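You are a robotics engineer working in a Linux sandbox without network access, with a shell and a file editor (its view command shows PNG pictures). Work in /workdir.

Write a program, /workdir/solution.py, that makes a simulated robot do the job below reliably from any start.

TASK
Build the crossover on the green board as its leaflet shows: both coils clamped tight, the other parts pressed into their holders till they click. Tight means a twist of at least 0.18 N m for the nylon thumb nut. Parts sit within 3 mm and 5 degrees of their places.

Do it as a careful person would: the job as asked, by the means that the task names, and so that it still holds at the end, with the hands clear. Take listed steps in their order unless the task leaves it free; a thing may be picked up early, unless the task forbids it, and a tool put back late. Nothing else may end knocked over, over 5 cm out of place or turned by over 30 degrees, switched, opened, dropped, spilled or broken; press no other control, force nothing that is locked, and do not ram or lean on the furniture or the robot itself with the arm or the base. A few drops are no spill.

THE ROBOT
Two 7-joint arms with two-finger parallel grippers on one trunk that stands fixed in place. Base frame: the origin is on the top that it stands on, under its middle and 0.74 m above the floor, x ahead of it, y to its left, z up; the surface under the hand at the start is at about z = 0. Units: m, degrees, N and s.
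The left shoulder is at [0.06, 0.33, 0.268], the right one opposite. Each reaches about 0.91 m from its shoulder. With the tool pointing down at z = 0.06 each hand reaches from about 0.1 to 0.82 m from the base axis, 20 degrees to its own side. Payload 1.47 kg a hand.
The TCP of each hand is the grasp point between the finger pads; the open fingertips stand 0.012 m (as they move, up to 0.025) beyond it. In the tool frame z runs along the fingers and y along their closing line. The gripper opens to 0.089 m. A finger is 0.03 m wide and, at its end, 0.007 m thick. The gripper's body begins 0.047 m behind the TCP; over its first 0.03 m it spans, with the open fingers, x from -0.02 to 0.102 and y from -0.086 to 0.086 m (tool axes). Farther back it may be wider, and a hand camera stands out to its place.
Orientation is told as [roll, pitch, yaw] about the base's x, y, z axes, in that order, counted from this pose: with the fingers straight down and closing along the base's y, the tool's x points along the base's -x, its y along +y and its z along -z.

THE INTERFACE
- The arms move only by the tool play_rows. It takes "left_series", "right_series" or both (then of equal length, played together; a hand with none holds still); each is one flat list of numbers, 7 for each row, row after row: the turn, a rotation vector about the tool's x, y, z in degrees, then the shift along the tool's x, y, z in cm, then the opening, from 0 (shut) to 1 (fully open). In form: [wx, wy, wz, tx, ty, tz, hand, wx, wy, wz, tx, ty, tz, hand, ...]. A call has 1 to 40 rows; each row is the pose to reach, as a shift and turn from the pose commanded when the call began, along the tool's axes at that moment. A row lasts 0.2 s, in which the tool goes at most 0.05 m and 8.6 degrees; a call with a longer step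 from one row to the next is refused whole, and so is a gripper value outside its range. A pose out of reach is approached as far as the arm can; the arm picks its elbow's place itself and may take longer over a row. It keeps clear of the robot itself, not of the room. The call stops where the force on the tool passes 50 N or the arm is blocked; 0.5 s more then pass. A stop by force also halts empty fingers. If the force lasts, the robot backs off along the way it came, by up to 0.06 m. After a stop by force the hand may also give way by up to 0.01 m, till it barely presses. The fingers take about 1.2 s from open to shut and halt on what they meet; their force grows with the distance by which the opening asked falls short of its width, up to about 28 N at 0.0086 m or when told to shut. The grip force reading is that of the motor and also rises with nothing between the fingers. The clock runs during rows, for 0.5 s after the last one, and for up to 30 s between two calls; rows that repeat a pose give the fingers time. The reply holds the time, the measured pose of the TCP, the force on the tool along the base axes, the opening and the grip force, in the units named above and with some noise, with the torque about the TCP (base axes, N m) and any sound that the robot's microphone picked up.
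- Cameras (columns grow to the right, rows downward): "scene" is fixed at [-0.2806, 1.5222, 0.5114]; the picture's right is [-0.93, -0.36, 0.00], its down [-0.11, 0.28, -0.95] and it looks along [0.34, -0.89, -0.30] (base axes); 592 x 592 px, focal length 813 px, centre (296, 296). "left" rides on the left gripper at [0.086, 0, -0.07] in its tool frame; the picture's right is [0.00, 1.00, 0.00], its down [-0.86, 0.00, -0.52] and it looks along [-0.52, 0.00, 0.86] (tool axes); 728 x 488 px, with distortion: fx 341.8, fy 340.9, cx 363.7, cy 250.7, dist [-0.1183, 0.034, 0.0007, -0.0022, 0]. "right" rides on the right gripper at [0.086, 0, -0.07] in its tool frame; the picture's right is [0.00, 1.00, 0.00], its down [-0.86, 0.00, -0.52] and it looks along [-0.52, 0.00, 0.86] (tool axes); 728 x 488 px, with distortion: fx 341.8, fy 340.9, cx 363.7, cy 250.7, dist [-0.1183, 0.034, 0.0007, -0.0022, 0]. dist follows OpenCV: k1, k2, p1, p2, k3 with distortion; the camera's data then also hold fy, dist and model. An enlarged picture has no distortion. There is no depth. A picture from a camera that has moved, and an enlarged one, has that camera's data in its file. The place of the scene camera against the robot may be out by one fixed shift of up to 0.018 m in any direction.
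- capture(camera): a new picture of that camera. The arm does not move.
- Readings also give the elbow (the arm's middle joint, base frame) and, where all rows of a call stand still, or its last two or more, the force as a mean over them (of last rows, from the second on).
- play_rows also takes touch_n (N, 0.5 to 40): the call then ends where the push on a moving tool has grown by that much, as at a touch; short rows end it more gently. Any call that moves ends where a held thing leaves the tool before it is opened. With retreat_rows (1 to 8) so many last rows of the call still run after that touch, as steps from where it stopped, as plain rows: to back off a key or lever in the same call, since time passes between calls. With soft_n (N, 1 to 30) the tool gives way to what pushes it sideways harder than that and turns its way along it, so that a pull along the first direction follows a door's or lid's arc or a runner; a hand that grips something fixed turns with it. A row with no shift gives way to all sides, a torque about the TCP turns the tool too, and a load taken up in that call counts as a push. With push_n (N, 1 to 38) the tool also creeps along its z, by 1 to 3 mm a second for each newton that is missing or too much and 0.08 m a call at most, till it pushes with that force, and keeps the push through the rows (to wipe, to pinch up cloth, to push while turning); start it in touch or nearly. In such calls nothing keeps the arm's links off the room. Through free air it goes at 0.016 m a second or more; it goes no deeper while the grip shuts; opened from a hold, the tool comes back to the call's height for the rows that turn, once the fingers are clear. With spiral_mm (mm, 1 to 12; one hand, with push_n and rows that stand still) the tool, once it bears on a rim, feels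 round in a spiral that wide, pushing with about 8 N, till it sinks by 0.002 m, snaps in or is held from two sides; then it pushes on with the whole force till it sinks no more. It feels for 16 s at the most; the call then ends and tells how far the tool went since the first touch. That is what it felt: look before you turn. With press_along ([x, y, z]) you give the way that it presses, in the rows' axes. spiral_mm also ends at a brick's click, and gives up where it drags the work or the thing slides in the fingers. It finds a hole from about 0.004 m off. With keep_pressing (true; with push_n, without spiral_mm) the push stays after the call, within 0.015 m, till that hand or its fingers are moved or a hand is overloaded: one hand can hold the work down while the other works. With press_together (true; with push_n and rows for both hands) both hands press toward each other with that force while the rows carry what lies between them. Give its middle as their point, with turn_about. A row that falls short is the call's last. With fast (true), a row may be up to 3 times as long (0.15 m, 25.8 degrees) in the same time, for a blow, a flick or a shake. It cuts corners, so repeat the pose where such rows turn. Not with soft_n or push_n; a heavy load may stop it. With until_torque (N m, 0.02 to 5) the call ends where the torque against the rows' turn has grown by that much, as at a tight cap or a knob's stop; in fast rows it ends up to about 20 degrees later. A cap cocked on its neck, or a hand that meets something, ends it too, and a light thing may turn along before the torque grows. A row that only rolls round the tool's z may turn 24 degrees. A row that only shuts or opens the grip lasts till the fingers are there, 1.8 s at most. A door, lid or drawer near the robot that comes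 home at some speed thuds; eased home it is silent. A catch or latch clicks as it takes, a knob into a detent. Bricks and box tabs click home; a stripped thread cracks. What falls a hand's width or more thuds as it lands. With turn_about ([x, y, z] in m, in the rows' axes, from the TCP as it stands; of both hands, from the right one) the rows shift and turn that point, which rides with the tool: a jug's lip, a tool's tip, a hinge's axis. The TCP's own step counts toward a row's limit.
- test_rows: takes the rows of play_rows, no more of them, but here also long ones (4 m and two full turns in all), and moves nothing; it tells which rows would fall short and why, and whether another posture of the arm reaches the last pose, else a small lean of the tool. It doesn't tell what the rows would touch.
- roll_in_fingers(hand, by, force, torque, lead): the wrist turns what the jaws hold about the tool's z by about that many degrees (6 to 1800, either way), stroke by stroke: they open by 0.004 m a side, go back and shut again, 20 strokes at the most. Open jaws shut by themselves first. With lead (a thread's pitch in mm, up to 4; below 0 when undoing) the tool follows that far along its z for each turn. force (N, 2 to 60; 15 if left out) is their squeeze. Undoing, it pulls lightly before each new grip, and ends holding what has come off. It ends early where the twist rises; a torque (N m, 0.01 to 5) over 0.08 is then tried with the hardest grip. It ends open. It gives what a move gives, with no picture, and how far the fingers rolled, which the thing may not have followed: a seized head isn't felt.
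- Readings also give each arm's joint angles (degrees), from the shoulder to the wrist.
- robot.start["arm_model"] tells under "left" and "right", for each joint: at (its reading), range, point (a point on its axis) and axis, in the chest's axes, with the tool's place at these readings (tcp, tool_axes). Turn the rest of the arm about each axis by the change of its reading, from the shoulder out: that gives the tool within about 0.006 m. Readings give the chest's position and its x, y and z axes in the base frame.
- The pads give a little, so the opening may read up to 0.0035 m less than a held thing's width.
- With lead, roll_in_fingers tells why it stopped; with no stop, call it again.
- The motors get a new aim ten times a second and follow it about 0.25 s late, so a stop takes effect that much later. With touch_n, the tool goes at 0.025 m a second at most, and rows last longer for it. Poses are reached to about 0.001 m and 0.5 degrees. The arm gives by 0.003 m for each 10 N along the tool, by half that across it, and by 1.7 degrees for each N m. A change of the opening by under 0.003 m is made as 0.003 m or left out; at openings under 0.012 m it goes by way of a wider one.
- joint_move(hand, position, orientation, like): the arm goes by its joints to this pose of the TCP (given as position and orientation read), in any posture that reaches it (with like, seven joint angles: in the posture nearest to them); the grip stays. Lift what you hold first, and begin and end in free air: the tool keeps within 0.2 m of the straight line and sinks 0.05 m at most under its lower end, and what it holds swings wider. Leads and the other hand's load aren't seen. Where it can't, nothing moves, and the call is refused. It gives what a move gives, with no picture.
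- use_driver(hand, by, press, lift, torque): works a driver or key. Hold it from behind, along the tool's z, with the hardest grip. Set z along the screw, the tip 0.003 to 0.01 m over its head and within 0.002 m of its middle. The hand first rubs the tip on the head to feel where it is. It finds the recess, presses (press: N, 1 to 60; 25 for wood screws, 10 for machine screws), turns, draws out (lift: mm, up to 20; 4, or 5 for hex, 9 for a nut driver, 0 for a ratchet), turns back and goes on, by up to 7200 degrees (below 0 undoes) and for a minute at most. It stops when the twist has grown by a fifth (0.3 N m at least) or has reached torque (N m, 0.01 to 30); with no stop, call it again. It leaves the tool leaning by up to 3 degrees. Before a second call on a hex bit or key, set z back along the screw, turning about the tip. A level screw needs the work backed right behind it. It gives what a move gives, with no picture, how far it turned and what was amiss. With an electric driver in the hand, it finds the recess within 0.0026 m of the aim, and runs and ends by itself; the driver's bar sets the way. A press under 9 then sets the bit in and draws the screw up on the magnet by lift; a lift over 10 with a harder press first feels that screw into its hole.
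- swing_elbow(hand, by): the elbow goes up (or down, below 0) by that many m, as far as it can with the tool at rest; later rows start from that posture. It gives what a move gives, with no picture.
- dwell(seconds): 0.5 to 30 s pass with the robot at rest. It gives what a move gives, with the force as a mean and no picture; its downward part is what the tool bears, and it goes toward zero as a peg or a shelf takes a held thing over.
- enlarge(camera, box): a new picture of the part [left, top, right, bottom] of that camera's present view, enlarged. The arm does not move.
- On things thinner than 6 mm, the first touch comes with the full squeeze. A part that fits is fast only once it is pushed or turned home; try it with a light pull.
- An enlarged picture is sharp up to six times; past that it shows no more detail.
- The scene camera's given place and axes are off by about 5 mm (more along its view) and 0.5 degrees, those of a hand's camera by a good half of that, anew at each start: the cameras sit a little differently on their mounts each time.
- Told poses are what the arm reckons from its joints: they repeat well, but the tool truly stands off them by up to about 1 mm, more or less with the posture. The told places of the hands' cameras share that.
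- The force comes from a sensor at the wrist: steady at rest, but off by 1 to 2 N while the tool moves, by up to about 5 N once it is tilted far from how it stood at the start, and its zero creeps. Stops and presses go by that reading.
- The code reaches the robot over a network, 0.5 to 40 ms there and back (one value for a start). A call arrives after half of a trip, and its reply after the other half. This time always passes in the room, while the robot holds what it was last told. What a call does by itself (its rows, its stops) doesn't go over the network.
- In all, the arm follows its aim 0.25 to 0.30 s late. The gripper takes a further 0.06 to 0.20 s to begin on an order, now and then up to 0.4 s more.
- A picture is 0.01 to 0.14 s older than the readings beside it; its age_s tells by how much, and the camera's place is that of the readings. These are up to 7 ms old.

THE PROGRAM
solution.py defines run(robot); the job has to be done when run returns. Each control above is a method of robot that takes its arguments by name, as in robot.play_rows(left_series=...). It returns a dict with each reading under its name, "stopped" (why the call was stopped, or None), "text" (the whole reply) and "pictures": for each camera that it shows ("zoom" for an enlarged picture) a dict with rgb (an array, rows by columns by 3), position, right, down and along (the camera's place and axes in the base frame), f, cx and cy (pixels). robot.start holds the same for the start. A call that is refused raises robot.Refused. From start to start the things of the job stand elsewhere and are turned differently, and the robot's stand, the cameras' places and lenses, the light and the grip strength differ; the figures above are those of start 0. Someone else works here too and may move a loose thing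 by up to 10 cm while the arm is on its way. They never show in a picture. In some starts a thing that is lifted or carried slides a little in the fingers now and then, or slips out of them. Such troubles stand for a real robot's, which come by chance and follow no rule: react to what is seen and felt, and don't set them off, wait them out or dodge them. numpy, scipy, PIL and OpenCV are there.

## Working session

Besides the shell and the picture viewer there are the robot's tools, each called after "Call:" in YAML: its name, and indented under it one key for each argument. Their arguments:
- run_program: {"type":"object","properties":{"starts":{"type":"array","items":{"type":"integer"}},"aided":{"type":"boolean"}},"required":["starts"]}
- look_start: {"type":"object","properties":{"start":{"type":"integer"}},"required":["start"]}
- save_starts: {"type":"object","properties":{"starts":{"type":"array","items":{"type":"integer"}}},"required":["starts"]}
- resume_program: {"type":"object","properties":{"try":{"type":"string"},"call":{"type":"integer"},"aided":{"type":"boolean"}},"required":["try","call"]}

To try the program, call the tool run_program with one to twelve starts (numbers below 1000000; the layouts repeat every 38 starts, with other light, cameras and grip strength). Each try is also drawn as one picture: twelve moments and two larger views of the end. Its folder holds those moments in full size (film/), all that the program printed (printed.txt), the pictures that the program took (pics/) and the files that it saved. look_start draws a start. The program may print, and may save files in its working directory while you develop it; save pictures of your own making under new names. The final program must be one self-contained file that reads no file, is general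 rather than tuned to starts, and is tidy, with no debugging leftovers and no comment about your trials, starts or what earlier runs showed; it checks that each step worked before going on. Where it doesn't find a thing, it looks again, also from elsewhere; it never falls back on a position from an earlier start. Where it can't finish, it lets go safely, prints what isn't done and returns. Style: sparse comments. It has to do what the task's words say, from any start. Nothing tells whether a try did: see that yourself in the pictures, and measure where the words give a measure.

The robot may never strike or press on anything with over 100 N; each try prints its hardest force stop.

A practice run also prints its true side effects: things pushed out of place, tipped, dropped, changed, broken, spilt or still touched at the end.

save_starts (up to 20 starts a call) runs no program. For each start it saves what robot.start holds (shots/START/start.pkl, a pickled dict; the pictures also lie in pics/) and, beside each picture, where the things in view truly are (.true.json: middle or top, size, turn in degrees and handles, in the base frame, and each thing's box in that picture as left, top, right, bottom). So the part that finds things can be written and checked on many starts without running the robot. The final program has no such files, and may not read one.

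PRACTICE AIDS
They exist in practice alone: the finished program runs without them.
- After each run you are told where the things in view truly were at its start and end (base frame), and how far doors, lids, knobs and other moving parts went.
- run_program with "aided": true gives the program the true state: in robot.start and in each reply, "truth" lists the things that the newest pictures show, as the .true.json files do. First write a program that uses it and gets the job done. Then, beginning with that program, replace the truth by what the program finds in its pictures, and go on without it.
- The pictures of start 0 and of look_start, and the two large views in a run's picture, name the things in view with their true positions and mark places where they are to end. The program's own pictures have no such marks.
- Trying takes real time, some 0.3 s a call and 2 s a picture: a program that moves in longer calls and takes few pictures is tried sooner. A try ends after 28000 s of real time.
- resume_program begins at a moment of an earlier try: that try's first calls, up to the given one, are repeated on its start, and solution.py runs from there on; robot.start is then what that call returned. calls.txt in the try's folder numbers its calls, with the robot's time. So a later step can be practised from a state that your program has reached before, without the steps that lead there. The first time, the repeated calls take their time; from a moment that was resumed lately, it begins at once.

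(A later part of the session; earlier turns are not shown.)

```bash
cd /workdir; sed -n 1400,1890p solution.py
```

```text
            while picks and picks[0].way.cost < poor + 0.8:
                pick, tried = picks.pop(0), tried + 1
                if self.laying(pick.way.arm, thing, pick.hold, seaters):
                    return pick
                if tried > 15:
                    return None
            if grasp is None:
                return None
            hold = plain_hold(thing.kind, inverse(thing.pose) @ grasp)
            rests, width = resting_poses(thing, hold, seaters), grip_width(thing.kind, hold) + PLAY
            if rests and width < OPEN:
                poor += 60 * fall(thing.kind, rests[0], hold)
                ways = [self.ways(arm, [grasp], width, skip=thing)[0] for arm in self.arms]
                picks += [Pick(way._replace(cost=way.cost + poor), hold) for way in ways if way]
                picks.sort(key=lambda pick: pick.way.cost)

    def regrasp(self, thing, planned, hold):
        """The planned grasp on the part as it is seen now; None if it lies otherwise than thought."""
        goal = nearest_alike(thing.kind, thing.pose, planned @ inverse(hold)) @ hold
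        change = inverse(planned) @ goal
        return goal if np.linalg.norm(change[:3, 3]) < 0.02 and np.linalg.norm(rotation_of(change)) < 20 else None

    def can_descend(self, arm, goal, thing):
        joints, reached = arm.follow(goal[None], arm.joints[None], 10)
        gap, height = self.gaps(arm, joints, arm.opening, thing)
        return reached[0] and gap[0] > 0 and height[0] > 0 and self.reaches(arm, goal)

    def meetings(self, giver, holds, place, least):
        """Pairs of ways for the giver and the taker to meet at a place with the part upright between them."""
        taker, kind = self.other(giver), giver.load.kind
        parts = [shift(place) @ turn(yaw * Z) for yaw in range(0, 360, 15)]
        parts = [part for part in parts if (part @ giver.hold)[1, 2] * giver.side < -0.6]
        goals = [part @ giver.hold for part in parts]
        offers = self.ways(giver, goals, giver.width + PLAY, 0.09, straight=True, least=least)
        offers = [(way, part) for way, part in zip(offers, parts) if way]
        for offer, part in sorted(offers, key=lambda pair: pair[0].cost)[:3]:
            joints = giver.follow(offer.goal[None], offer.joints[None])[0]
            middles, radii = giver.balls(joints, giver.width)
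            far = np.linalg.norm(middles[0] - place, axis=1) > 0.13
            for hold in holds:
                back = kind.size[2] / 2 - hold[2, 3] + fingertip(kind.size[1]) + 0.03
                take = self.ways(taker, [part @ hold], kind.size[1] + PLAY, back,
                                 neighbour=(middles[:, far], radii[far]), straight=True)[0]
                if take:
                    yield offer._replace(joints=joints[0], hover=offer.goal), Pick(take, hold)

    def exchange(self, giver, holds):
        places = np.add(EXCHANGE_PLACES, np.clip(0.4 * self.board[1, 3], -0.12, 0.12) * Y)
        for least in (TRANSIT_GAPS[0], LEAST_GAP):
            pairs = [pair for place in places for pair in self.meetings(giver, holds, place, least)]
            if pairs:
                return min(pairs, key=lambda pair: pair[0].cost + pair[1].way.cost + 8 * pair[0].goal[2, 3])
        raise Trouble('the hands find no place to meet')

# ---------------------------------------------------------------- keeping track of things

Find = namedtuple('Find', 'merit kind pose views')
SURVEY_HEIGHT = 0.36
# Where the left hand looks from, as x, y and yaw; the right hand's are their mirror images.
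OUTLOOKS = [(0.3, 0.2, 0), (0.28, 0.3, -90), (0.44, 0.25, 180), (0.22, 0.1, 180), (0.44, 0.58, 180), (0.2, 0.6, 180),
            (0.28, 0.45, 90)]
LIKELY, SURE = 0.42, 0.58
NEARBY, FAR = 0.2, 0.7
TABLE_EDGE = -0.085


def rests_alike(matrix, other):
    return apart(matrix, other) < 0.012 and np.abs(matrix[2, :3]) @ np.abs(other[2, :3]) > 0.9


def same_way_round(matrix, other):
    return matrix if matrix[:3, 2] @ other[:3, 2] > 0 else matrix @ FLIP


class Watcher(Planner):
    def look(self, arm):
        return View(self.robot.capture(camera=arm.name)['pictures'][arm.name], arm, self.arms)

    def look_from(self, goals, arms):
        """A view from one of these tool poses, the earlier the better; none if they are all out of reach."""
        ways = [(way.cost + 0.15 * rank, way)
                for arm in arms for rank, way in enumerate(self.ways(arm, goals, OPEN, 0)) if way]
        for _, way in sorted(ways, key=lambda pair: pair[0])[:3]:
            try:
                self.hover(way)
            except NoWay:
                continue
            if way.arm.opening < OPEN - 3 * MM:
                self.grip(way.arm, OPEN)
            return [self.look(way.arm)]
        return []

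    def look_round(self, swing=0):
        views = []
        for arm, (x, y, yaw) in product(self.arms, OUTLOOKS):
            place = (x, y * arm.side, SURVEY_HEIGHT)
            views += self.look_from([downward(place, (yaw + swing + more) * arm.side) for more in (0, 15, -15)], [arm])
        return views

    def survey(self):
        """Finds the board, the leaflet, the parts and whatever else stands on the table."""
        for arm in self.arms:
            self.move(arm, shift((SURVEY_HEIGHT - arm.tool[2, 3]) * Z) @ arm.aim)
        views = []
        for swing in (0, 40):
            views += self.look_round(swing)
            for arm in self.arms:
                arm.table_chroma = table_chroma([view for view in views if view.arm is arm])
            self.board = find_board(views)
            if self.board is not None:
                break
        else:
            raise Stuck('the board is not to be seen')
        foot = find_leaflet(views, self.board)
        self.scenery = [] if foot is None else leaflet_solids(foot)
        self.clutter, self.floor = Clutter(views, board_solids(self.board)[:1]), 0
        self.clutter.clear(self.solids())
        arms = sorted(self.arms, key=lambda arm: arm.side * self.board[1, 3])
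        close = [view for arm in arms for yaw in (90, 180, -90) for view in self.look_at_board(arm, yaw)]
        close += [view for view in views if np.linalg.norm(view.eye - self.board[:3, 3]) < 0.6]
        for arm, swing in zip(arms[::-1], (0.5, 0)):
            mine = [view for view in close if view.arm is arm]
            if mine:
                self.board = calibrate(arm, mine, self.board, self.scenery[:2], swing)
        self.things = [Thing(step.kind, self.board, lost=True) for step in STEPS]
        self.place_lost(views, LIKELY)

    def look_at_board(self, arm, yaw):
        inward = unit((arm.base - self.board[:3, 3]) * (1, 1, 0))
        over, offsets = self.board[:3, 3] + 0.16 * Z, (0, 0.04, 0.08, -0.04, 0.12, -0.08, 0.16)
        return self.look_from([downward(over + inward * offset, yaw) for offset in offsets], [arm])

    def standing(self, skip):
        return board_solids(self.board)[:1] + self.scenery[:2] + self.part_solids(skip)

    def is_vacant(self, kind, matrix, skip):
        """Whether a part may lie here."""
        solids = self.body + self.standing(skip)[int(on_board(kind, matrix)):]
        return matrix[0, 3] > TABLE_EDGE and distances(foot_of(kind, matrix) + 5 * MM * Z, solids).min() > 4 * MM

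    def spot(self, views, kind, colour, skip=None, leaning=False):
        """Parts of a kind that the views seem to show, apart from those that are known."""
        hiding, poses = self.standing(skip), []
        guessed = [guess for view in views for guess in guesses(view, kind, table_blots(view, colour, hiding), 0)]
        for view in views if leaning else ():
            guessed += guesses(view, kind, board_blots(view, colour, hiding), BOARD_TOP + 4 * MM)
        for _, matrix in sorted(guessed, key=lambda guess: guess[0]):
            if self.is_vacant(kind, matrix, skip) and not any(rests_alike(matrix, other) for other in poses):
                poses.append(matrix)
        finds = [find for matrix in poses for find in self.examine(views, kind, matrix, leaning)]
        return [find for find in finds if self.is_vacant(kind, find.pose, skip)]

    def examine(self, views, kind, matrix, leaning=False):
        views = sorted((view for view in views if shows(view, kind, matrix, self.scenery[:2])),
                       key=lambda view: apart(view.camera, matrix))[:4]
        if not views:
            return []
        matrix, quality, colour, table = fit_resting(views, kind, matrix, leaning)
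        merit = (quality + 0.2 * colour * (kind not in COILS)) * min(0.5 + 2 * table, 1)
        glimpsed = len(views) == 1 and apart(views[0].camera, matrix) > 0.3
        return [Find(merit - 0.07 * glimpsed, kind, matrix, views)]

    def accept(self, thing, find):
        stayed = not thing.lost and rests_alike(find.pose, thing.pose) and thing.kind.shape != 'disc'
        matrix = same_way_round(find.pose, thing.pose) if stayed else find.pose
        thing.pose, surety = directed(find.views, thing.kind, matrix, min(thing.surety, 15) * stayed)
        thing.surety, thing.lost = surety / len(find.views), False
        self.clutter.clear([solid_of(thing.kind, thing.pose)])

    def doubt(self, thing):
        """Gives a part up for lost; from now on it takes more to believe in it where it seemed to be."""
        thing.lost = True
        self.phantoms.append(thing.pose)

    def place_lost(self, views, least, reach=FAR, leaning=False):
        for washed_out in (False, True):
            kinds = dict.fromkeys(thing.kind for thing in self.things if thing.lost)
            colours = {kind: 'any' if washed_out else kind.colour for kind in kinds}
            finds = [find for kind in kinds for find in self.spot(views, kind, colours[kind], leaning=leaning)]
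            for find in sorted(finds, key=lambda find: -find.merit):
                thing = next((thing for thing in self.things if thing.lost and thing.kind is find.kind), None)
                needed = least + 0.1 * sum(rests_alike(find.pose, phantom) for phantom in self.phantoms)
                if (thing and find.merit > needed and np.hypot(*(find.pose - thing.pose)[:2, 3]) < reach
                        and self.is_vacant(find.kind, find.pose, thing)):
                    self.accept(thing, find)

    def take_stock(self, views, thing):
        """Finds the parts around a lost one anew, as it may have knocked one away and taken its place."""
        around = [other for other in self.things if not (other.seated or other.lost or other.kind is thing.kind)
                  and apart(other.pose, thing.pose) < 2 * NEARBY]
        for other in around:
            other.lost = True
        self.place_lost(views, SURE, NEARBY)
        for other in around:
            other.lost = other.lost and not self.is_vacant(other.kind, other.pose, other)

    def search(self, thing):
        """Looks for a lost part, first where it was last and then all round."""
        views = []
        for yaw in (180, 90, -90, 0):
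            inward = unit((0.3, 0, 0) - thing.pose[:3, 3] * (1, 1, 0))
            goals = [downward(thing.pose[:3, 3] * (1, 1, 0) + inward * offset + height * Z, yaw + swing)
                     for height, offset in ((0.2, 0), (0.25, 0.06), (0.32, 0.14)) for swing in (0, 30, -30)]
            views += self.look_from(goals, self.arms)
            self.place_lost(views, SURE, NEARBY)
            if not thing.lost:
                return
        self.take_stock(views, thing)
        for least in (SURE, LIKELY):
            self.place_lost(views, least, NEARBY, leaning=True)
        if thing.lost:
            views += self.look_round(20)
            for least, leaning in ((SURE, False), (SURE, True), (LIKELY, False)):
                self.place_lost(views, least, leaning=leaning)

    def candidates(self, kind):
        for thing in self.things:
            if thing.kind is kind and thing.lost:
                self.search(thing)
        things = [thing for thing in self.things if thing.kind is kind and not thing.seated and not thing.lost]
        if not things:
            raise Stuck(f'the {kind.name} is not to be seen')
        return things

    def sight(self, arm, thing):
        """Finds a part anew from the hand that hovers over it."""
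        views = [self.look(arm)]
        finds = self.examine(views, thing.kind, thing.pose)
        finds += [find for colour in (thing.kind.colour, 'any') for find in self.spot(views, thing.kind, colour, thing)]
        find = max(finds, key=lambda find: find.merit - 0.05 * (not rests_alike(find.pose, thing.pose)), default=None)
        if find and find.merit > LIKELY:
            self.accept(thing, find)
        else:
            self.doubt(thing)

    def see_held(self, view, arm):
        """The pose of the part that an arm holds."""
        kind, matrix = arm.load.kind, arm.tool @ inverse(arm.hold)
        fitted, quality = fit_held(view, kind, matrix, arm.tool)
        return fitted if quality > 0.2 else matrix

    def check_way_round(self, views, arm, matrix):
        thing = arm.load
        thing.pose, thing.surety = directed(views, thing.kind, matrix, min(thing.surety, 8))
        arm.hold = plain_hold(thing.kind, inverse(thing.pose) @ arm.tool)
        if not np.allclose(thing.pose, matrix):
            raise Trouble(f'the {thing.kind.name} is the other way round')

    def inspect(self, arm, over_board=False):
        """Finds how a part sits in the hand, and where the board under it is."""
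        view = self.look(arm)
        matrix = self.see_held(view, arm)
        arm.hold = plain_hold(arm.load.kind, inverse(matrix) @ arm.tool)
        if over_board:
            hiding = self.part_solids() + [solid_of(arm.load.kind, matrix)]
            board, quality = fit_board([view], self.board, on_table(0.0015, 0.3), hiding)
            if quality > 0.35:
                self.board = board

    def inspect_offer(self, giver, taker):
        """Finds the part between the hands from both their cameras."""
        views = [self.look(giver), self.look(taker)]
        matrix = self.see_held(views[0], giver)
        giver.hold = inverse(matrix) @ giver.tool
        middle = nearest_on_ray(views[1].eye, self.see_held(views[1], giver)[:3, 3], views[0].eye, matrix[:3, 3])
        self.check_way_round(views[:1 + (giver.load.kind.shape == 'can')], giver, pose(matrix[:3, :3], middle))
        return giver.tool @ inverse(giver.hold)

# ---------------------------------------------------------------- doing the job

class Builder(Watcher):
    def holder(self):
        return next((arm for arm in self.arms if arm.load), None)

    def fit(self, step):
        """Brings a part to its place, one move at a time from however things stand."""
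        self.barred, self.phantoms, misses = [], [], 0
        for _ in range(MOVES_PER_STEP):
            try:
                arm, seaters = self.holder(), self.seaters(step)
                if not arm:
                    self.pick(step, seaters)
                    misses = 0
                    continue
                way = self.seating(arm, arm.hold, step) if misses < 2 and held_from_above(step.kind, arm.hold) else None
                holds = [hold for hold in taker_holds(step.kind, arm.hold, self.lean) if misses < 2
                         and self.seating(self.other(arm), hold, step)]
                if way:
                    return self.seat(way, step)
                if holds:
                    self.hand_over(arm, holds, step)
                else:
                    self.lay_down(arm, seaters)
            except Trouble as trouble:
                print(f'{step.label}: {trouble}')
                misses += 1
        raise Stuck(f'the {step.kind.name} could not be brought to {step.label}')

    def choose(self, step, seaters):
        things = self.candidates(step.kind)
        picks = [(self.onward_picks(thing, [thing.pose], seaters)[0], thing) for thing in things]
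        picks = [pair for pair in picks if pair[0]]
        if picks:
            return min(picks, key=lambda pair: pair[0].way.cost)
        for onward, thing in product((seaters, None), things):
            pick = self.relay_pick(thing, onward)
            if pick:
                return pick, thing
        self.barred = []
        for thing in things:
            self.doubt(thing)
        raise Trouble(f'no way to take hold of the {step.kind.name}')

    def pick(self, step, seaters):
        for attempt in range(8):
            (way, hold), thing = self.choose(step, seaters)
            arm, width = way.arm, grip_width(step.kind, hold)
            self.hover(way)
            self.grip(arm, width + PLAY)
            self.sight(arm, thing)
            if thing.lost:
                self.barred.append((arm, way.goal))
                raise Trouble(f'the {step.kind.name} is no longer where it was')
            goal = self.regrasp(thing, way.goal, hold)
            if goal is not None and self.can_descend(arm, goal, thing):
                break
            if goal is not None or attempt > 1:
                self.barred.append((arm, way.goal if goal is None else goal))
        else:
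            raise Trouble(f'the {step.kind.name} is not where it can be taken')
        above = shift((way.hover - way.goal)[:3, 3]) @ goal
        self.move_freely(arm, above)
        self.move(arm, goal, step=0.005, touch_n=5)
        if np.linalg.norm((arm.tool - goal)[:3, 3]) > 3 * MM:
            self.barred.append((arm, goal))
            self.grip(arm, arm.opening + 0.008)
            self.move_freely(arm, above)
            raise Trouble('the hand met something on its way down')
        tool = goal @ shift((inverse(goal) @ arm.tool)[:3, 3] * (1, 0, 1))
        self.grip(arm, 0)
        part = squared(step.kind, goal @ inverse(hold), tool[:3, 1], arm.width)
        if part is None:
            self.doubt(thing)
            self.grip(arm, max(arm.width, width) + PLAY)
            self.move_freely(arm, above)
            raise Trouble(f'the fingers did not close on the {step.kind.name}')
        arm.load, arm.hold = thing, plain_hold(step.kind, inverse(part) @ tool)
        self.move_freely(arm, above)

    def lay_down(self, arm, seaters):
        thing = arm.load
        self.inspect(arm)
        way = seaters and self.laying(arm, thing, arm.hold, seaters) or self.laying(arm, thing, arm.hold, None)
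        if not way:
            raise Stuck(f'there is no room to lay the {thing.kind.name} down')
        self.hover(way)
        self.move_freely(arm, shift(0.03 * Z) @ way.goal)
        self.move(arm, shift(-0.01 * Z) @ way.goal, step=0.003, touch_n=3)
        self.release(arm, PLAY)
        thing.pose = settled(thing.kind, thing.pose)
        self.move_freely(arm, way.hover)

    def release(self, arm, play):
        thing, arm.load = arm.load, None
        thing.pose = arm.tool @ inverse(arm.hold)
        self.grip(arm, arm.width + play)

    def hand_over(self, giver, holds, step):
        thing, taker = giver.load, self.other(giver)
        offer, (way, hold) = self.exchange(giver, holds)
        self.hover(offer)
        self.grip(taker, thing.kind.size[1] + PLAY)
        self.hover(way)
        part = self.inspect_offer(giver, taker)
        holds = [fresh for fresh in taker_holds(thing.kind, giver.hold, self.lean)
                 if np.allclose(fresh[:3, :3], hold[:3, :3])]
        if not holds:
            raise Trouble(f'the {thing.kind.name} has slid in the fingers')
        goal = part @ holds[0]
        above = goal @ shift(-np.linalg.norm((way.hover - way.goal)[:3, 3]) * Z)
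        self.move_freely(taker, above)
        self.move(taker, goal, step=0.005, touch_n=4)
        hold = holds[0] @ shift((inverse(goal) @ taker.tool)[:3, 3] * (1, 0, 1))
        if hold[2, 3] - holds[0][2, 3] < 3 * MM:
            self.grip(taker, 0)
        self.check_load(giver)
        if abs(taker.width - thing.kind.size[1]) > 4 * MM:
            self.grip(taker, max(taker.width, thing.kind.size[1]) + PLAY)
            self.move_freely(taker, above)
            raise Trouble(f'the {taker.name} hand did not get hold of the {thing.kind.name}')
        self.release(giver, PLAY)
        taker.load, taker.hold = thing, hold
        self.move_freely(giver, giver.aim @ shift(-0.06 * Z))

    def seat(self, way, step):
        arm, thing, kind = way.arm, way.arm.load, step.kind
        self.hover(way)
        self.inspect(arm, over_board=True)
        if not held_from_above(kind, arm.hold):
            raise Trouble(f'the {kind.name} has slid in the fingers')
        goals = [seat_pose(self.board, step) @ spin @ arm.hold for spin in spins(kind)]
        goal = max(goals, key=lambda goal: goal[:3, 0] @ arm.tool[:3, 0])
        above = shift((way.hover - way.goal)[:3, 3]) @ goal
        entry = RIM_HEIGHT.get(kind.shape, STUD_OVER_COIL + kind.size[2] * (kind is not NUT))
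        self.move_freely(arm, shift((entry + 0.012) * Z) @ goal)
        self.move(arm, shift(-3 * MM * Z) @ goal, step=0.002, touch_n=4)
        settle = self.screw_down if kind is NUT else self.slip_on if kind.shape == 'disc' else self.press_in
        try:
            settle(arm, goal, entry)
            if arm.load:
                self.release(arm, 0.008)
            thing.pose, thing.seated = seat_pose(self.board, step), True
        finally:
            self.move(arm, shift(-height_over(arm, above) * Z) @ arm.aim)

    def slip_on(self, arm, goal, entry):
        for force in (9, 14):
            if force > 9 or height_over(arm, goal) > entry - MM:
                self.press(arm, force, pause=2, spiral_mm=4)
            if height_over(arm, goal) > 1.5 * MM:
                self.move(arm, shift(-(height_over(arm, goal) + 3 * MM) * Z) @ arm.aim, step=0.003, touch_n=force)
            if height_over(arm, goal) < entry / 4:
                return
        raise Trouble('the coil does not go over its stud')

    def screw_down(self, arm, goal, entry):
        self.press(arm, 9, pause=2, spiral_mm=3)
        if height_over(arm, goal) > entry - MM:
            raise Trouble('the nut does not find its stud')
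        nut, arm.load, turned = arm.load, None, 0
        for _ in range(4):
            reply = self.roll(arm, nut, 1800, torque=NUT_TORQUE)
            turned += reply['fingers rolled']
            if 'torque asked' in reply['text']:
                if turned > NUT_LEAST_TURN:
                    return
                break
        for _ in range(4):
            if 'still held' in self.roll(arm, nut, -1800)['text']:
                arm.load, arm.opening = nut, 0
                raise Trouble('the nut does not run down its thread')
        raise Stuck('the nut neither gets tight nor comes off')

    def roll(self, arm, nut, degrees, **limit):
        reply = self.call('roll_in_fingers', hand=arm.name, by=degrees, lead=float(np.sign(degrees)), **limit)
        arm.aim, arm.opening = arm.tool, arm.width
        if arm.width < NUT.size[0] - 5 * MM:
            self.grip(arm, NUT.size[0] + PLAY)
            self.lose(arm, nut)
        return reply

    def press_in(self, arm, goal, entry):
        for force in (12, 26, 35):
            if force > 12 and height_over(arm, goal) > entry - 3.5 * MM:
                self.press(arm, force, pause=2, spiral_mm=4)
            self.press(arm, force)
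            if arm.load.seated:
                return
        arm.load.surety = 0
        raise Trouble(f'the {arm.load.kind.name} does not click home')

    def wind_up(self):
        try:
            if self.holder():
                self.lay_down(self.holder(), None)
            for arm in self.arms:
                self.park(arm)
        except (Stuck, Trouble) as why:
            print(f'The hands are not put away: {why}')


def height_over(arm, goal):
    return arm.tool[2, 3] - goal[2, 3]


def run(robot):
    builder, left = Builder(robot), list(STEPS)
    try:
        builder.survey()
        while left:
            builder.fit(left[0])
            left.pop(0)
    except (Stuck, Trouble) as why:
        print(f'Stopped: {why}. Not done:', ', '.join(f'{step.kind.name} at {step.label}' for step in left))
    builder.wind_up()
```

```bash
cd /workdir; cat build.py; grep -n -B3 '^# -----' solution.py | head -60
```

```text
import sys
mode=sys.argv[1]
S=lambda *f:''.join(open('/workdir/'+x).read() for x in f)
core=('src/a_head.py','src/b_arm.py','src/c_vision.py','src/d_motion.py','src/e_plan.py','src/f_watch.py')
if mode=='dev':
    s=S(*core,'dev/truth.py','dev/log.py','dev/watchlog.py','src/g_build.py','dev/buildlog.py',*sys.argv[2:])
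if mode=='final':
    s=S(*core,'src/g_build.py')
open('/workdir/solution.py','w').write(s)
compile(s,'solution.py','exec')
81-    surety: float = 0  # how strongly its marks have told which way round it is
82-
83-
84:# ---------------------------------------------------------------- geometry
--
191-    return 2 * reach_along(kind, np.eye(4), hold[:3, 1])
192-
193-
194:# ---------------------------------------------------------------- the robot
--
331-        return np.hstack([np.stack(links, 1), placed(tools, hand[:, :3])]), np.r_[self.LINK_RADII, hand[:, 3]]
332-
333-
334:# ---------------------------------------------------------------- pictures
--
478-        return lighter | tinted | (self.shades == DARK)
479-
480-
481:# ---------------------------------------------------------------- fitting shapes to edges
--
683-    return edges[sample(view.shown & ~view.cover(solids), view.project(edges.mean(1))) > 0]
684-
685-
686:# ---------------------------------------------------------------- finding things
--
881-    return eye + ways[:, 0] * np.linalg.lstsq(ways, other_eye - eye, rcond=None)[0][0]
882-
883-
884:# ---------------------------------------------------------------- other things on the table
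--
920-        index = (points - self.cells[0, 0] - self.LEVELS[0] * Z) / self.CELL
921-        return map_coordinates(self.room, np.moveaxis(index, -1, 0), order=1, mode='nearest')
922-
923:# ---------------------------------------------------------------- moving without collisions
--
1172-        self.move(arm, arm.aim)
1173-
1174-
1175:# ---------------------------------------------------------------- choosing grasps
--
1451-                return min(pairs, key=lambda pair: pair[0].cost + pair[1].way.cost + 8 * pair[0].goal[2, 3])
1452-        raise Trouble('the hands find no place to meet')
1453-
1454:# ---------------------------------------------------------------- keeping track of things
--
1665-        self.check_way_round(views[:1 + (giver.load.kind.shape == 'can')], giver, pose(matrix[:3, :3], middle))
1666-        return giver.tool @ inverse(giver.hold)
1667-
1668:# ---------------------------------------------------------------- doing the job
```

```bash
cd /workdir; for f in c_vision e_plan f_watch; do echo >> src/$f.py; done; python3 build.py final; grep -n -B3 '^# -----' solution.py | grep -c '^[0-9]*-$'; awk 'length>120' solution.py | wc -l; grep -n -i 'truth\|open(\|pickle\|debug' solution.py; cp solution.py /tmp/final_a.py; md5sum solution.py
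```

```text
20
0
278d23758b536f1ae67391f85966fad0  solution.py
```

Call:
run_program:
  starts: [412,413,414,415,416,417,380,382]
  aided: false

```text
start 412: the program ran to its end; ended at 1053 s after 435 calls; force stops 0; side effects: none; picture: runs/042_start412/film.png
truly, at the start (base frame, m): large coil middle [0.33, 0.387, 0.014], turned -83.0 degrees; small coil middle [0.363, -0.328, 0.01], turned -24.0 degrees; nylon thumb nut middle [0.339, -0.193, 0.008], turned 165.0 degrees; nylon thumb nut middle [0.315, 0.152, 0.008], turned 87.0 degrees; ceramic resistor middle [0.09, 0.129, 0.007], turned -36.0 degrees; ceramic resistor middle [0.252, -0.272, 0.006], turned 48.0 degrees; terminal plug middle [0.194, -0.307, 0.007], turned -172.0 degrees; terminal plug middle [0.234, 0.168, 0.007], turned -35.0 degrees; film capacitor middle [0.143, -0.186, 0.011], turned -116.0 degrees; film capacitor middle [0.441, 0.159, 0.008], turned -27.0 degrees; round capacitor middle [0.427, -0.25, 0.015], turned 42.0 degrees; round capacitor middle [0.516, 0.296, 0.011], turned 127.0 degrees; crossover leaflet middle [0.603, -0.031, 0.133], turned -94.0 degrees; crossover board middle [0.3, -0.03, 0.035], turned -90.0 degrees
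truly, at the end (base frame, m): large coil middle [0.335, 0.05, 0.035], turned 165.0 degrees; small coil middle [0.342, -0.119, 0.031], turned -19.0 degrees; nylon thumb nut middle [0.342, -0.118, 0.049], turned 165.0 degrees; nylon thumb nut middle [0.335, 0.05, 0.057], turned 54.0 degrees; ceramic resistor middle [0.292, -0.038, 0.031], turned 90.0 degrees; ceramic resistor middle [0.248, -0.038, 0.03], turned 90.0 degrees; terminal plug middle [0.244, -0.118, 0.032], turned 90.0 degrees; terminal plug middle [0.236, 0.057, 0.032], turned 90.0 degrees; film capacitor middle [0.274, 0.048, 0.037], turned 90.0 degrees; film capacitor middle [0.288, -0.116, 0.034], turned 90.0 degrees; round capacitor middle [0.346, -0.018, 0.044], turned 41.0 degrees; round capacitor middle [0.346, -0.066, 0.039], turned 8.0 degrees; window brace middle [0.239, -0.485, 0.047], turned -90.0 degrees; window brace middle [0.291, -0.485, 0.047], turned -90.0 degrees; brace rack middle [0.265, -0.485, 0.014], turned -90.0 degrees; felt pad middle [0.38, -0.535, 0.01], turned 90.0 degrees
R1: the fingers did not close on the white resistor
OUT: joint_move was refused: it found no way there; nothing moved

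start 413: the program ran to its end; ended at 1071 s after 436 calls; force stops 0; side effects: none; picture: runs/042_start413/film.png
truly, at the start (base frame, m): large coil middle [0.433, -0.022, 0.014], turned 12.0 degrees; small coil middle [0.173, -0.236, 0.01], turned 55.0 degrees; nylon thumb nut middle [0.231, -0.308, 0.008], turned 15.0 degrees; nylon thumb nut middle [0.21, 0.306, 0.008], turned -23.0 degrees; ceramic resistor middle [0.312, 0.183, 0.007], turned 136.0 degrees; ceramic resistor middle [0.345, -0.279, 0.006], turned -97.0 degrees; terminal plug middle [0.16, -0.023, 0.007], turned 154.0 degrees; terminal plug middle [0.175, 0.121, 0.007], turned 92.0 degrees; film capacitor middle [0.436, -0.238, 0.011], turned -52.0 degrees; film capacitor middle [0.458, -0.152, 0.008], turned 128.0 degrees; round capacitor middle [0.22, -0.385, 0.015], turned -82.0 degrees; round capacitor middle [0.42, 0.152, 0.011], turned 44.0 degrees; crossover leaflet middle [0.601, -0.042, 0.133], turned -93.0 degrees; crossover board middle [0.3, -0.08, 0.035], turned -90.0 degrees; felt pad middle [0.385, -0.49, 0.01], turned 90.0 degrees
truly, at the end (base frame, m): large coil middle [0.334, 0.0, 0.035], turned 24.0 degrees; small coil middle [0.342, -0.167, 0.031], turned 73.0 degrees; nylon thumb nut middle [0.342, -0.168, 0.049], turned -91.0 degrees; nylon thumb nut middle [0.335, 0.0, 0.057], turned 47.0 degrees; ceramic resistor middle [0.292, -0.088, 0.031], turned 90.0 degrees; ceramic resistor middle [0.248, -0.088, 0.03], turned 90.0 degrees; terminal plug middle [0.244, -0.168, 0.032], turned 90.0 degrees; terminal plug middle [0.236, 0.008, 0.032], turned 90.0 degrees; film capacitor middle [0.274, -0.002, 0.037], turned 90.0 degrees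; film capacitor middle [0.288, -0.166, 0.034], turned 90.0 degrees; round capacitor middle [0.346, -0.067, 0.044], turned 13.0 degrees; round capacitor middle [0.346, -0.116, 0.039], turned -21.0 degrees; window brace middle [0.239, -0.535, 0.047], turned -90.0 degrees; window brace middle [0.291, -0.535, 0.047], turned -90.0 degrees; brace rack middle [0.265, -0.535, 0.014], turned -90.0 degrees; felt pad middle [0.38, -0.585, 0.01], turned 90.0 degrees
L1: the thumb nut has slid in the fingers
L1: the thumb nut has slid in the fingers

start 414: the program ran to its end; ended at 1070 s after 456 calls; force stops 0; side effects: none; picture: runs/042_start414/film.png
truly, at the start (base frame, m): large coil middle [0.255, 0.317, 0.014], turned -119.0 degrees; small coil middle [0.342, -0.38, 0.01], turned 134.0 degrees; nylon thumb nut middle [0.257, -0.385, 0.008], turned 0.0 degrees; nylon thumb nut middle [0.149, 0.158, 0.008], turned 104.0 degrees; ceramic resistor middle [0.442, 0.023, 0.007], turned -44.0 degrees; ceramic resistor middle [0.197, -0.334, 0.006], turned -76.0 degrees; terminal plug middle [0.451, -0.177, 0.007], turned -104.0 degrees; terminal plug middle [0.347, 0.132, 0.007], turned 0.0 degrees; film capacitor middle [0.139, -0.441, 0.011], turned 134.0 degrees; film capacitor middle [0.135, 0.0, 0.008], turned 112.0 degrees; round capacitor middle [0.158, -0.065, 0.015], turned -167.0 degrees; round capacitor middle [0.416, 0.309, 0.011], turned 26.0 degrees; crossover board middle [0.3, -0.08, 0.035], turned -90.0 degrees; crossover leaflet middle [0.602, -0.118, 0.133], turned -94.0 degrees
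truly, at the end (base frame, m): large coil middle [0.335, 0.0, 0.035], turned 147.0 degrees; small coil middle [0.341, -0.169, 0.031], turned 154.0 degrees; nylon thumb nut middle [0.335, 0.0, 0.057], turned -41.0 degrees; nylon thumb nut middle [0.342, -0.168, 0.049], turned 99.0 degrees; ceramic resistor middle [0.292, -0.088, 0.031], turned 90.0 degrees; ceramic resistor middle [0.248, -0.088, 0.03], turned 90.0 degrees; terminal plug middle [0.244, -0.168, 0.032], turned 90.0 degrees; terminal plug middle [0.236, 0.008, 0.032], turned 90.0 degrees; film capacitor middle [0.274, -0.002, 0.037], turned 90.0 degrees; film capacitor middle [0.288, -0.166, 0.034], turned 90.0 degrees; round capacitor middle [0.346, -0.068, 0.044], turned -50.0 degrees; round capacitor middle [0.345, -0.116, 0.039], turned 20.0 degrees; window brace middle [0.239, -0.535, 0.047], turned -90.0 degrees; window brace middle [0.291, -0.535, 0.047], turned -90.0 degrees; brace rack middle [0.265, -0.535, 0.014], turned -90.0 degrees; felt pad middle [0.38, -0.585, 0.01], turned 90.0 degrees
C3: joint_move was refused: it found no way there; nothing moved

start 415: the program ran to its end; ended at 1046 s after 431 calls; force stops 0; side effects: none; picture: runs/042_start415/film.png
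truly, at the start (base frame, m): large coil middle [0.291, 0.54, 0.014], turned -113.0 degrees; small coil middle [0.22, -0.072, 0.01], turned 8.0 degrees; nylon thumb nut middle [0.159, 0.03, 0.008], turned 81.0 degrees; nylon thumb nut middle [0.379, 0.627, 0.008], turned 17.0 degrees; ceramic resistor middle [0.12, 0.486, 0.007], turned 148.0 degrees; terminal plug middle [0.385, 0.035, 0.007], turned -165.0 degrees; terminal plug middle [0.425, 0.433, 0.007], turned 175.0 degrees; film capacitor middle [0.084, 0.558, 0.008], turned -123.0 degrees; round capacitor middle [0.298, 0.066, 0.015], turned 21.0 degrees; round capacitor middle [0.219, 0.477, 0.011], turned 33.0 degrees; crossover leaflet middle [0.597, 0.265, 0.133], turned -95.0 degrees; crossover board middle [0.3, 0.27, 0.035], turned -90.0 degrees; felt pad middle [0.385, -0.14, 0.01], turned 90.0 degrees; window brace middle [0.291, -0.185, 0.047], turned -90.0 degrees; window brace middle [0.239, -0.185, 0.047], turned -90.0 degrees; felt pad middle [0.465, -0.195, 0.01], turned 90.0 degrees
truly, at the end (base frame, m): small coil middle [0.341, 0.182, 0.031], turned 38.0 degrees; nylon thumb nut middle [0.342, 0.182, 0.049], turned -79.0 degrees; terminal plug middle [0.236, 0.358, 0.032], turned 90.0 degrees; film capacitor middle [0.274, 0.348, 0.037], turned 90.0 degrees; round capacitor middle [0.346, 0.234, 0.039], turned 19.0 degrees; small speaker cabinet middle [0.28, -0.46, 0.05], turned -90.0 degrees; cone driver middle [0.235, -0.695, 0.023], turned 90.0 degrees; brass thumb screw middle [0.398, -0.7, 0.024], turned 90.0 degrees; small baffle middle [0.45, -0.46, 0.028], turned -90.0 degrees; dome tweeter middle [0.32, -0.74, 0.014], turned 90.0 degrees; brass thumb screw middle [0.398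, -0.74, 0.024], turned 90.0 degrees

start 416: the program ran to its end; ended at 1058 s after 433 calls; force stops 0; side effects: none; picture: runs/042_start416/film.png
truly, at the start (base frame, m): large coil middle [0.234, 0.006, 0.014], turned -124.0 degrees; nylon thumb nut middle [0.34, -0.481, 0.008], turned 148.0 degrees; nylon thumb nut middle [0.158, -0.111, 0.008], turned 9.0 degrees; ceramic resistor middle [0.309, 0.065, 0.007], turned 80.0 degrees; ceramic resistor middle [0.555, -0.498, 0.006], turned -84.0 degrees; terminal plug middle [0.435, -0.344, 0.007], turned 57.0 degrees; terminal plug middle [0.087, -0.249, 0.007], turned 136.0 degrees; film capacitor middle [0.158, -0.228, 0.011], turned -66.0 degrees; film capacitor middle [0.161, 0.12, 0.008], turned -1.0 degrees; round capacitor middle [0.363, -0.002, 0.011], turned -140.0 degrees; crossover leaflet middle [0.614, -0.231, 0.133], turned -92.0 degrees; felt pad middle [0.385, -0.64, 0.01], turned 90.0 degrees; window brace middle [0.291, -0.685, 0.047], turned -90.0 degrees; crossover board middle [0.3, -0.23, 0.035], turned -90.0 degrees; window brace middle [0.239, -0.685, 0.047], turned -90.0 degrees; felt pad middle [0.465, -0.695, 0.01], turned 90.0 degrees
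truly, at the end (base frame, m): large coil middle [0.335, -0.15, 0.035], turned -133.0 degrees; small coil middle [0.342, -0.317, 0.031], turned -78.0 degrees; nylon thumb nut middle [0.335, -0.15, 0.057], turned -140.0 degrees; nylon thumb nut middle [0.342, -0.318, 0.049], turned -19.0 degrees; ceramic resistor middle [0.292, -0.238, 0.031], turned 90.0 degrees; ceramic resistor middle [0.248, -0.238, 0.03], turned 90.0 degrees; terminal plug middle [0.236, -0.142, 0.032], turned 90.0 degrees; terminal plug middle [0.244, -0.318, 0.032], turned 90.0 degrees; film capacitor middle [0.274, -0.152, 0.037], turned 90.0 degrees; film capacitor middle [0.288, -0.316, 0.034], turned 90.0 degrees; round capacitor middle [0.345, -0.218, 0.044], turned -61.0 degrees; round capacitor middle [0.346, -0.266, 0.039], turned -21.0 degrees; window brace middle [0.239, -0.685, 0.047], turned -90.0 degrees; window brace middle [0.291, -0.685, 0.047], turned -90.0 degrees; driver cover middle [0.29, 0.525, 0.022], turned -90.0 degrees; brace rack middle [0.265, -0.685, 0.014], turned -90.0 degrees

start 417: the program ran to its end; ended at 1190 s after 494 calls; force stops 0; side effects: none; picture: runs/042_start417/film.png
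truly, at the start (base frame, m): large coil middle [0.023, 0.233, 0.014], turned 66.0 degrees; small coil middle [0.161, -0.154, 0.01], turned -32.0 degrees; nylon thumb nut middle [0.427, 0.035, 0.008], turned -103.0 degrees; nylon thumb nut middle [0.151, 0.267, 0.008], turned 180.0 degrees; ceramic resistor middle [0.461, 0.261, 0.007], turned 88.0 degrees; ceramic resistor middle [0.295, -0.229, 0.006], turned 84.0 degrees; terminal plug middle [0.251, -0.16, 0.007], turned -166.0 degrees; terminal plug middle [0.338, 0.243, 0.007], turned -175.0 degrees; film capacitor middle [0.166, 0.072, 0.011], turned 123.0 degrees; film capacitor middle [0.098, 0.218, 0.008], turned -69.0 degrees; round capacitor middle [0.445, -0.162, 0.015], turned -143.0 degrees; round capacitor middle [0.31, 0.18, 0.011], turned 79.0 degrees; felt pad middle [0.465, -0.445, 0.01], turned 90.0 degrees; felt pad middle [0.385, -0.39, 0.01], turned 90.0 degrees; felt pad middle [0.38, -0.485, 0.01], turned 90.0 degrees; window brace middle [0.291, -0.435, 0.047], turned -90.0 degrees
truly, at the end (base frame, m): large coil middle [0.335, 0.1, 0.035], turned -132.0 degrees; small coil middle [0.342, -0.068, 0.031], turned -124.0 degrees; nylon thumb nut middle [0.335, 0.1, 0.057], turned -115.0 degrees; nylon thumb nut middle [0.342, -0.068, 0.049], turned -145.0 degrees; ceramic resistor middle [0.292, 0.012, 0.031], turned 90.0 degrees; ceramic resistor middle [0.248, 0.012, 0.03], turned 90.0 degrees; terminal plug middle [0.244, -0.068, 0.032], turned 90.0 degrees; terminal plug middle [0.236, 0.108, 0.032], turned 90.0 degrees; film capacitor middle [0.274, 0.098, 0.037], turned 90.0 degrees; film capacitor middle [0.288, -0.066, 0.034], turned 90.0 degrees; round capacitor middle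 [0.346, 0.032, 0.044], turned 46.0 degrees; round capacitor middle [0.346, -0.016, 0.039], turned -32.0 degrees; window brace middle [0.239, -0.435, 0.047], turned -90.0 degrees; window brace middle [0.291, -0.435, 0.047], turned -90.0 degrees; small speaker cabinet middle [0.28, -0.71, 0.05], turned -90.0 degrees; brace rack middle [0.265, -0.435, 0.014], turned -90.0 degrees
L2: the thumb nut slipped out of the left hand
C4: the fingers did not close on the yellow capacitor

start 380: the program ran to its end; ended at 1051 s after 427 calls; force stops 0; side effects: none; picture: runs/042_start380/film.png
truly, at the start (base frame, m): large coil middle [0.378, 0.571, 0.014], turned -75.0 degrees; small coil middle [0.304, 0.025, 0.01], turned 157.0 degrees; nylon thumb nut middle [0.383, 0.209, 0.008], turned -150.0 degrees; nylon thumb nut middle [0.093, 0.57, 0.008], turned 161.0 degrees; ceramic resistor middle [0.194, 0.613, 0.007], turned -113.0 degrees; ceramic resistor middle [0.242, -0.095, 0.006], turned -6.0 degrees; terminal plug middle [0.447, -0.103, 0.007], turned 143.0 degrees; terminal plug middle [0.321, 0.453, 0.007], turned -58.0 degrees; film capacitor middle [-0.039, 0.103, 0.011], turned 139.0 degrees; film capacitor middle [0.4, 0.119, 0.008], turned 94.0 degrees; round capacitor middle [0.027, 0.163, 0.015], turned 19.0 degrees; round capacitor middle [0.246, 0.421, 0.011], turned 140.0 degrees; crossover leaflet middle [0.536, 0.193, 0.133], turned -88.0 degrees; diaphragm middle [0.105, 0.98, 0.009], turned 90.0 degrees; crossover board middle [0.25, 0.22, 0.035], turned -90.0 degrees; driver cover middle [0.24, 0.975, 0.022], turned -90.0 degrees
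truly, at the end (base frame, m): small coil middle [0.292, 0.132, 0.031], turned 153.0 degrees; nylon thumb nut middle [0.292, 0.133, 0.049], turned 164.0 degrees; film capacitor middle [0.238, 0.135, 0.034], turned 90.0 degrees; round capacitor middle [0.296, 0.233, 0.044], turned 107.0 degrees; round capacitor middle [0.296, 0.185, 0.039], turned 20.0 degrees; small speaker cabinet middle [0.23, -0.51, 0.05], turned -90.0 degrees; small baffle middle [0.4, -0.51, 0.028], turned -90.0 degrees; cone driver middle [0.185, -0.745, 0.023], turned 90.0 degrees; brass thumb screw middle [0.348, -0.75, 0.024], turned 90.0 degrees

start 382: the program ran to its end; ended at 1033 s after 402 calls; force stops 0; side effects: none; picture: runs/042_start382/film.png
truly, at the start (base frame, m): large coil middle [0.173, 0.248, 0.014], turned -115.0 degrees; small coil middle [0.348, -0.448, 0.01], turned -163.0 degrees; nylon thumb nut middle [0.27, -0.362, 0.008], turned -73.0 degrees; nylon thumb nut middle [0.283, 0.063, 0.008], turned 100.0 degrees; ceramic resistor middle [0.456, 0.059, 0.007], turned -177.0 degrees; ceramic resistor middle [0.434, -0.226, 0.006], turned 89.0 degrees; terminal plug middle [0.181, -0.338, 0.007], turned 46.0 degrees; terminal plug middle [0.43, -0.047, 0.007], turned -56.0 degrees; film capacitor middle [0.466, -0.355, 0.011], turned 54.0 degrees; film capacitor middle [0.109, 0.024, 0.008], turned -124.0 degrees; round capacitor middle [0.19, -0.441, 0.015], turned 77.0 degrees; round capacitor middle [0.468, 0.132, 0.011], turned -111.0 degrees; crossover leaflet middle [0.621, -0.194, 0.133], turned -88.0 degrees; crossover board middle [0.3, -0.13, 0.035], turned -90.0 degrees; felt pad middle [0.385, -0.54, 0.01], turned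 90.0 degrees; window brace middle [0.291, -0.585, 0.047], turned -90.0 degrees
truly, at the end (base frame, m): large coil middle [0.335, -0.051, 0.035], turned -137.0 degrees; small coil middle [0.342, -0.219, 0.031], turned -77.0 degrees; nylon thumb nut middle [0.342, -0.218, 0.049], turned -136.0 degrees; nylon thumb nut middle [0.335, -0.05, 0.057], turned 66.0 degrees; ceramic resistor middle [0.292, -0.138, 0.031], turned 90.0 degrees; ceramic resistor middle [0.248, -0.138, 0.03], turned 90.0 degrees; terminal plug middle [0.244, -0.218, 0.032], turned 90.0 degrees; terminal plug middle [0.236, -0.042, 0.032], turned 90.0 degrees; film capacitor middle [0.274, -0.052, 0.037], turned 90.0 degrees; film capacitor middle [0.288, -0.216, 0.034], turned 90.0 degrees; round capacitor middle [0.346, -0.118, 0.044], turned -38.0 degrees; round capacitor middle [0.346, -0.166, 0.039], turned -20.0 degrees; window brace middle [0.239, -0.585, 0.047], turned -90.0 degrees; window brace middle [0.291, -0.585, 0.047], turned -90.0 degrees; brace rack middle [0.265, -0.585, 0.014], turned -90.0 degrees; driver cover middle [0.29, 0.625, 0.022], turned -90.0 degrees
```

View /workdir/runs/042_start415/film.png

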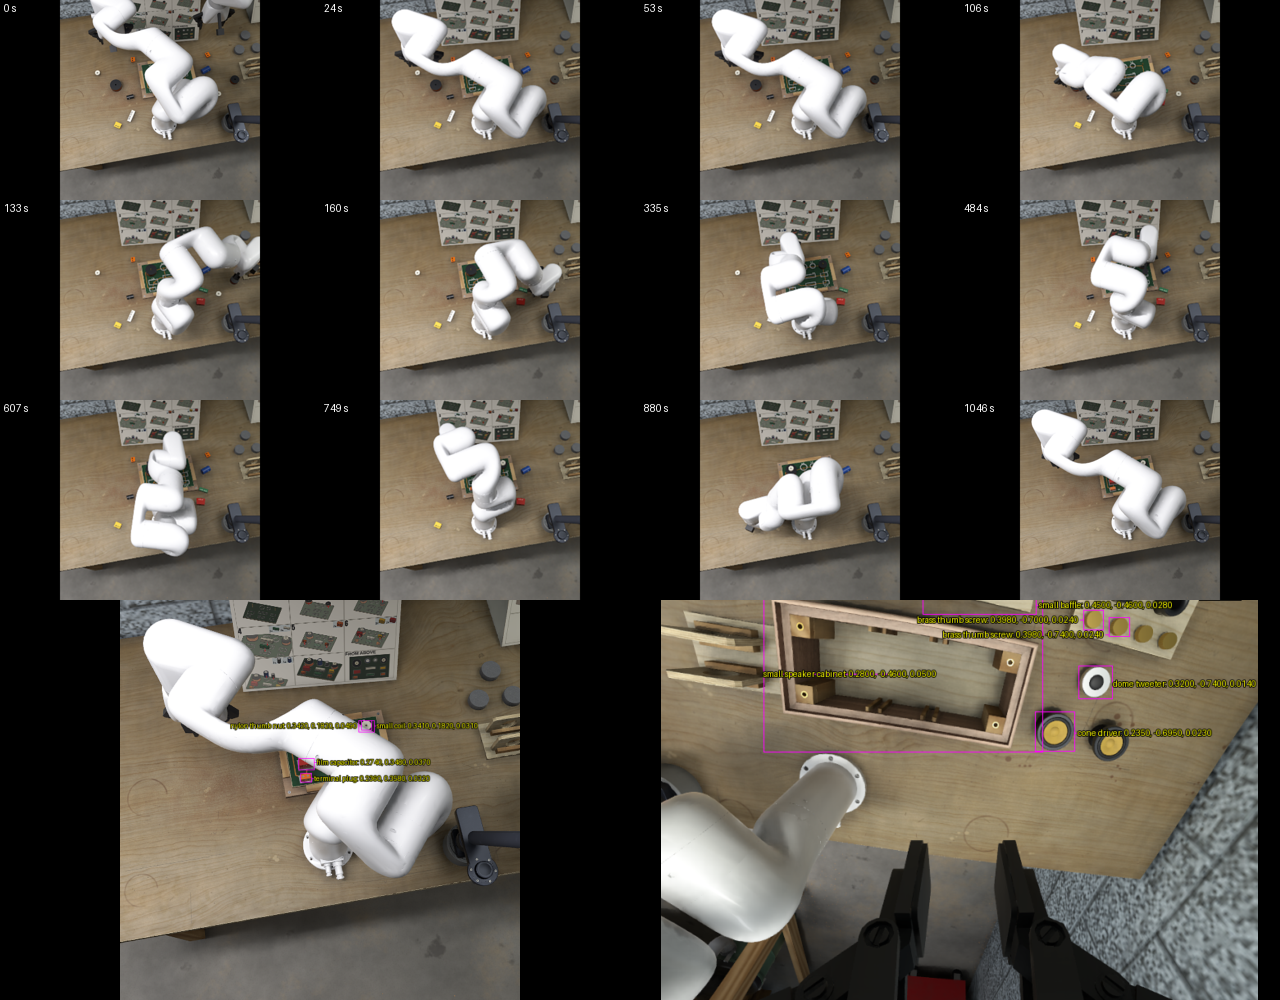

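View /workdir/runs/042_start380/film.png

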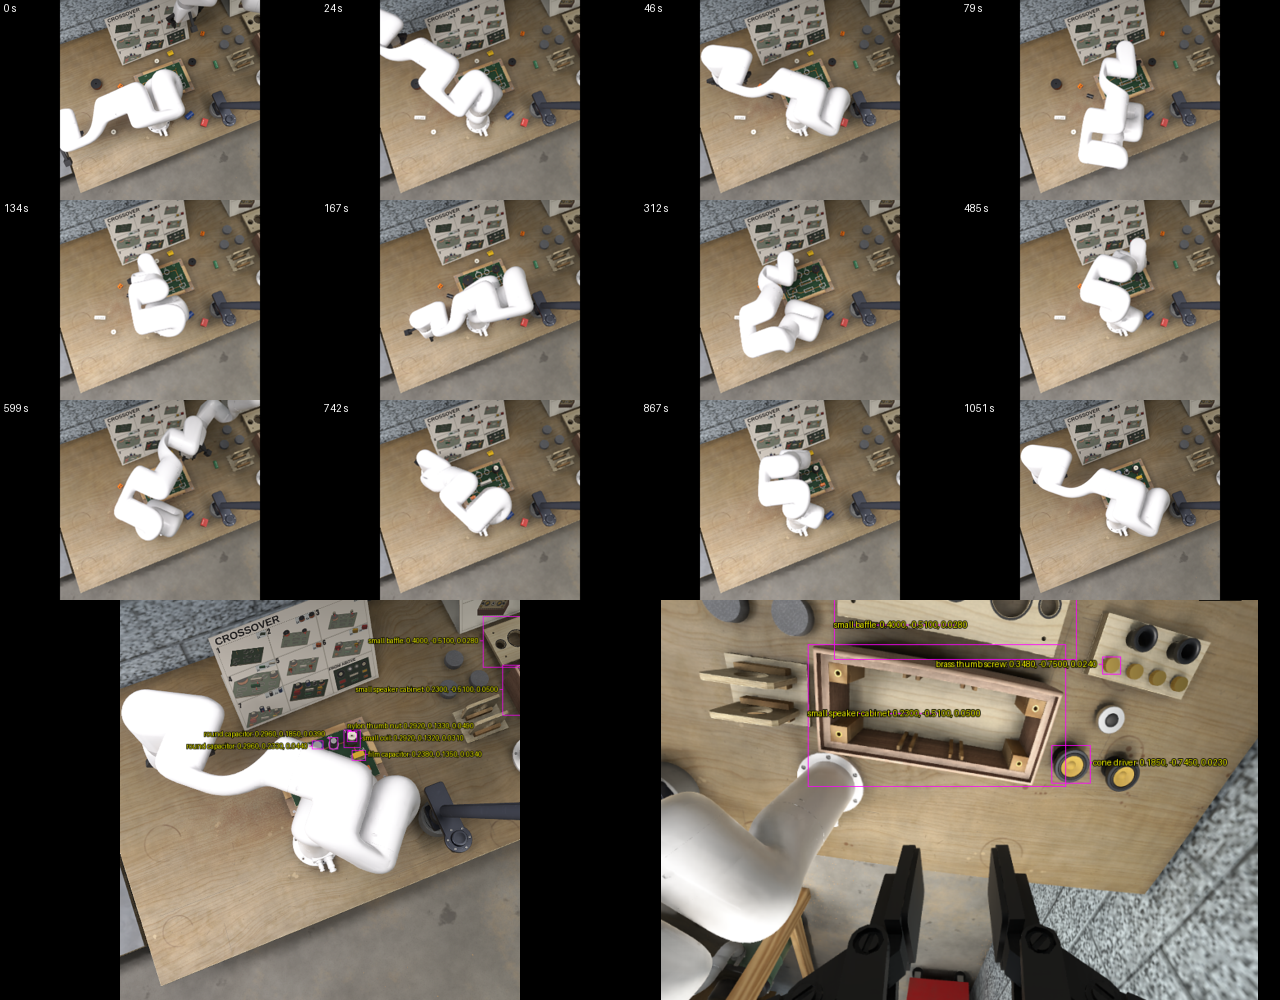

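```bash
cd /workdir; ls runs/042_start415 runs/042_start415/film; ls runs/042_start415/pics | tail -5; head -5 runs/042_start415/calls.txt | cut -c1-400; tail -12 runs/042_start415/calls.txt | cut -c1-400
```

```text
runs/042_start415:
calls.txt
film
film.png
pics
printed.txt
solution.py

runs/042_start415/film:
00_0s.png
01_24s.png
02_53s.png
03_106s.png
04_133s.png
05_160s.png
06_335s.png
07_484s.png
08_607s.png
09_749s.png
10_880s.png
11_1046s.png
451_left.png
452_right.json
452_right.png
461_right.json
461_right.png
1 0.9 s play_rows
2 1.8 s play_rows
3 4.3 s joint_move
4 6.2 s joint_move
5 7.6 s joint_move
417 1028.0 s joint_move
418 1029.5 s joint_move
419 1029.5 s capture
420 1031.4 s play_rows
421 1034.0 s play_rows
422 1035.8 s play_rows
423 1037.5 s play_rows
424 1038.9 s play_rows
425 1040.1 s play_rows
426 1041.8 s joint_move
427 1043.6 s joint_move
428 1046.3 s joint_move
```

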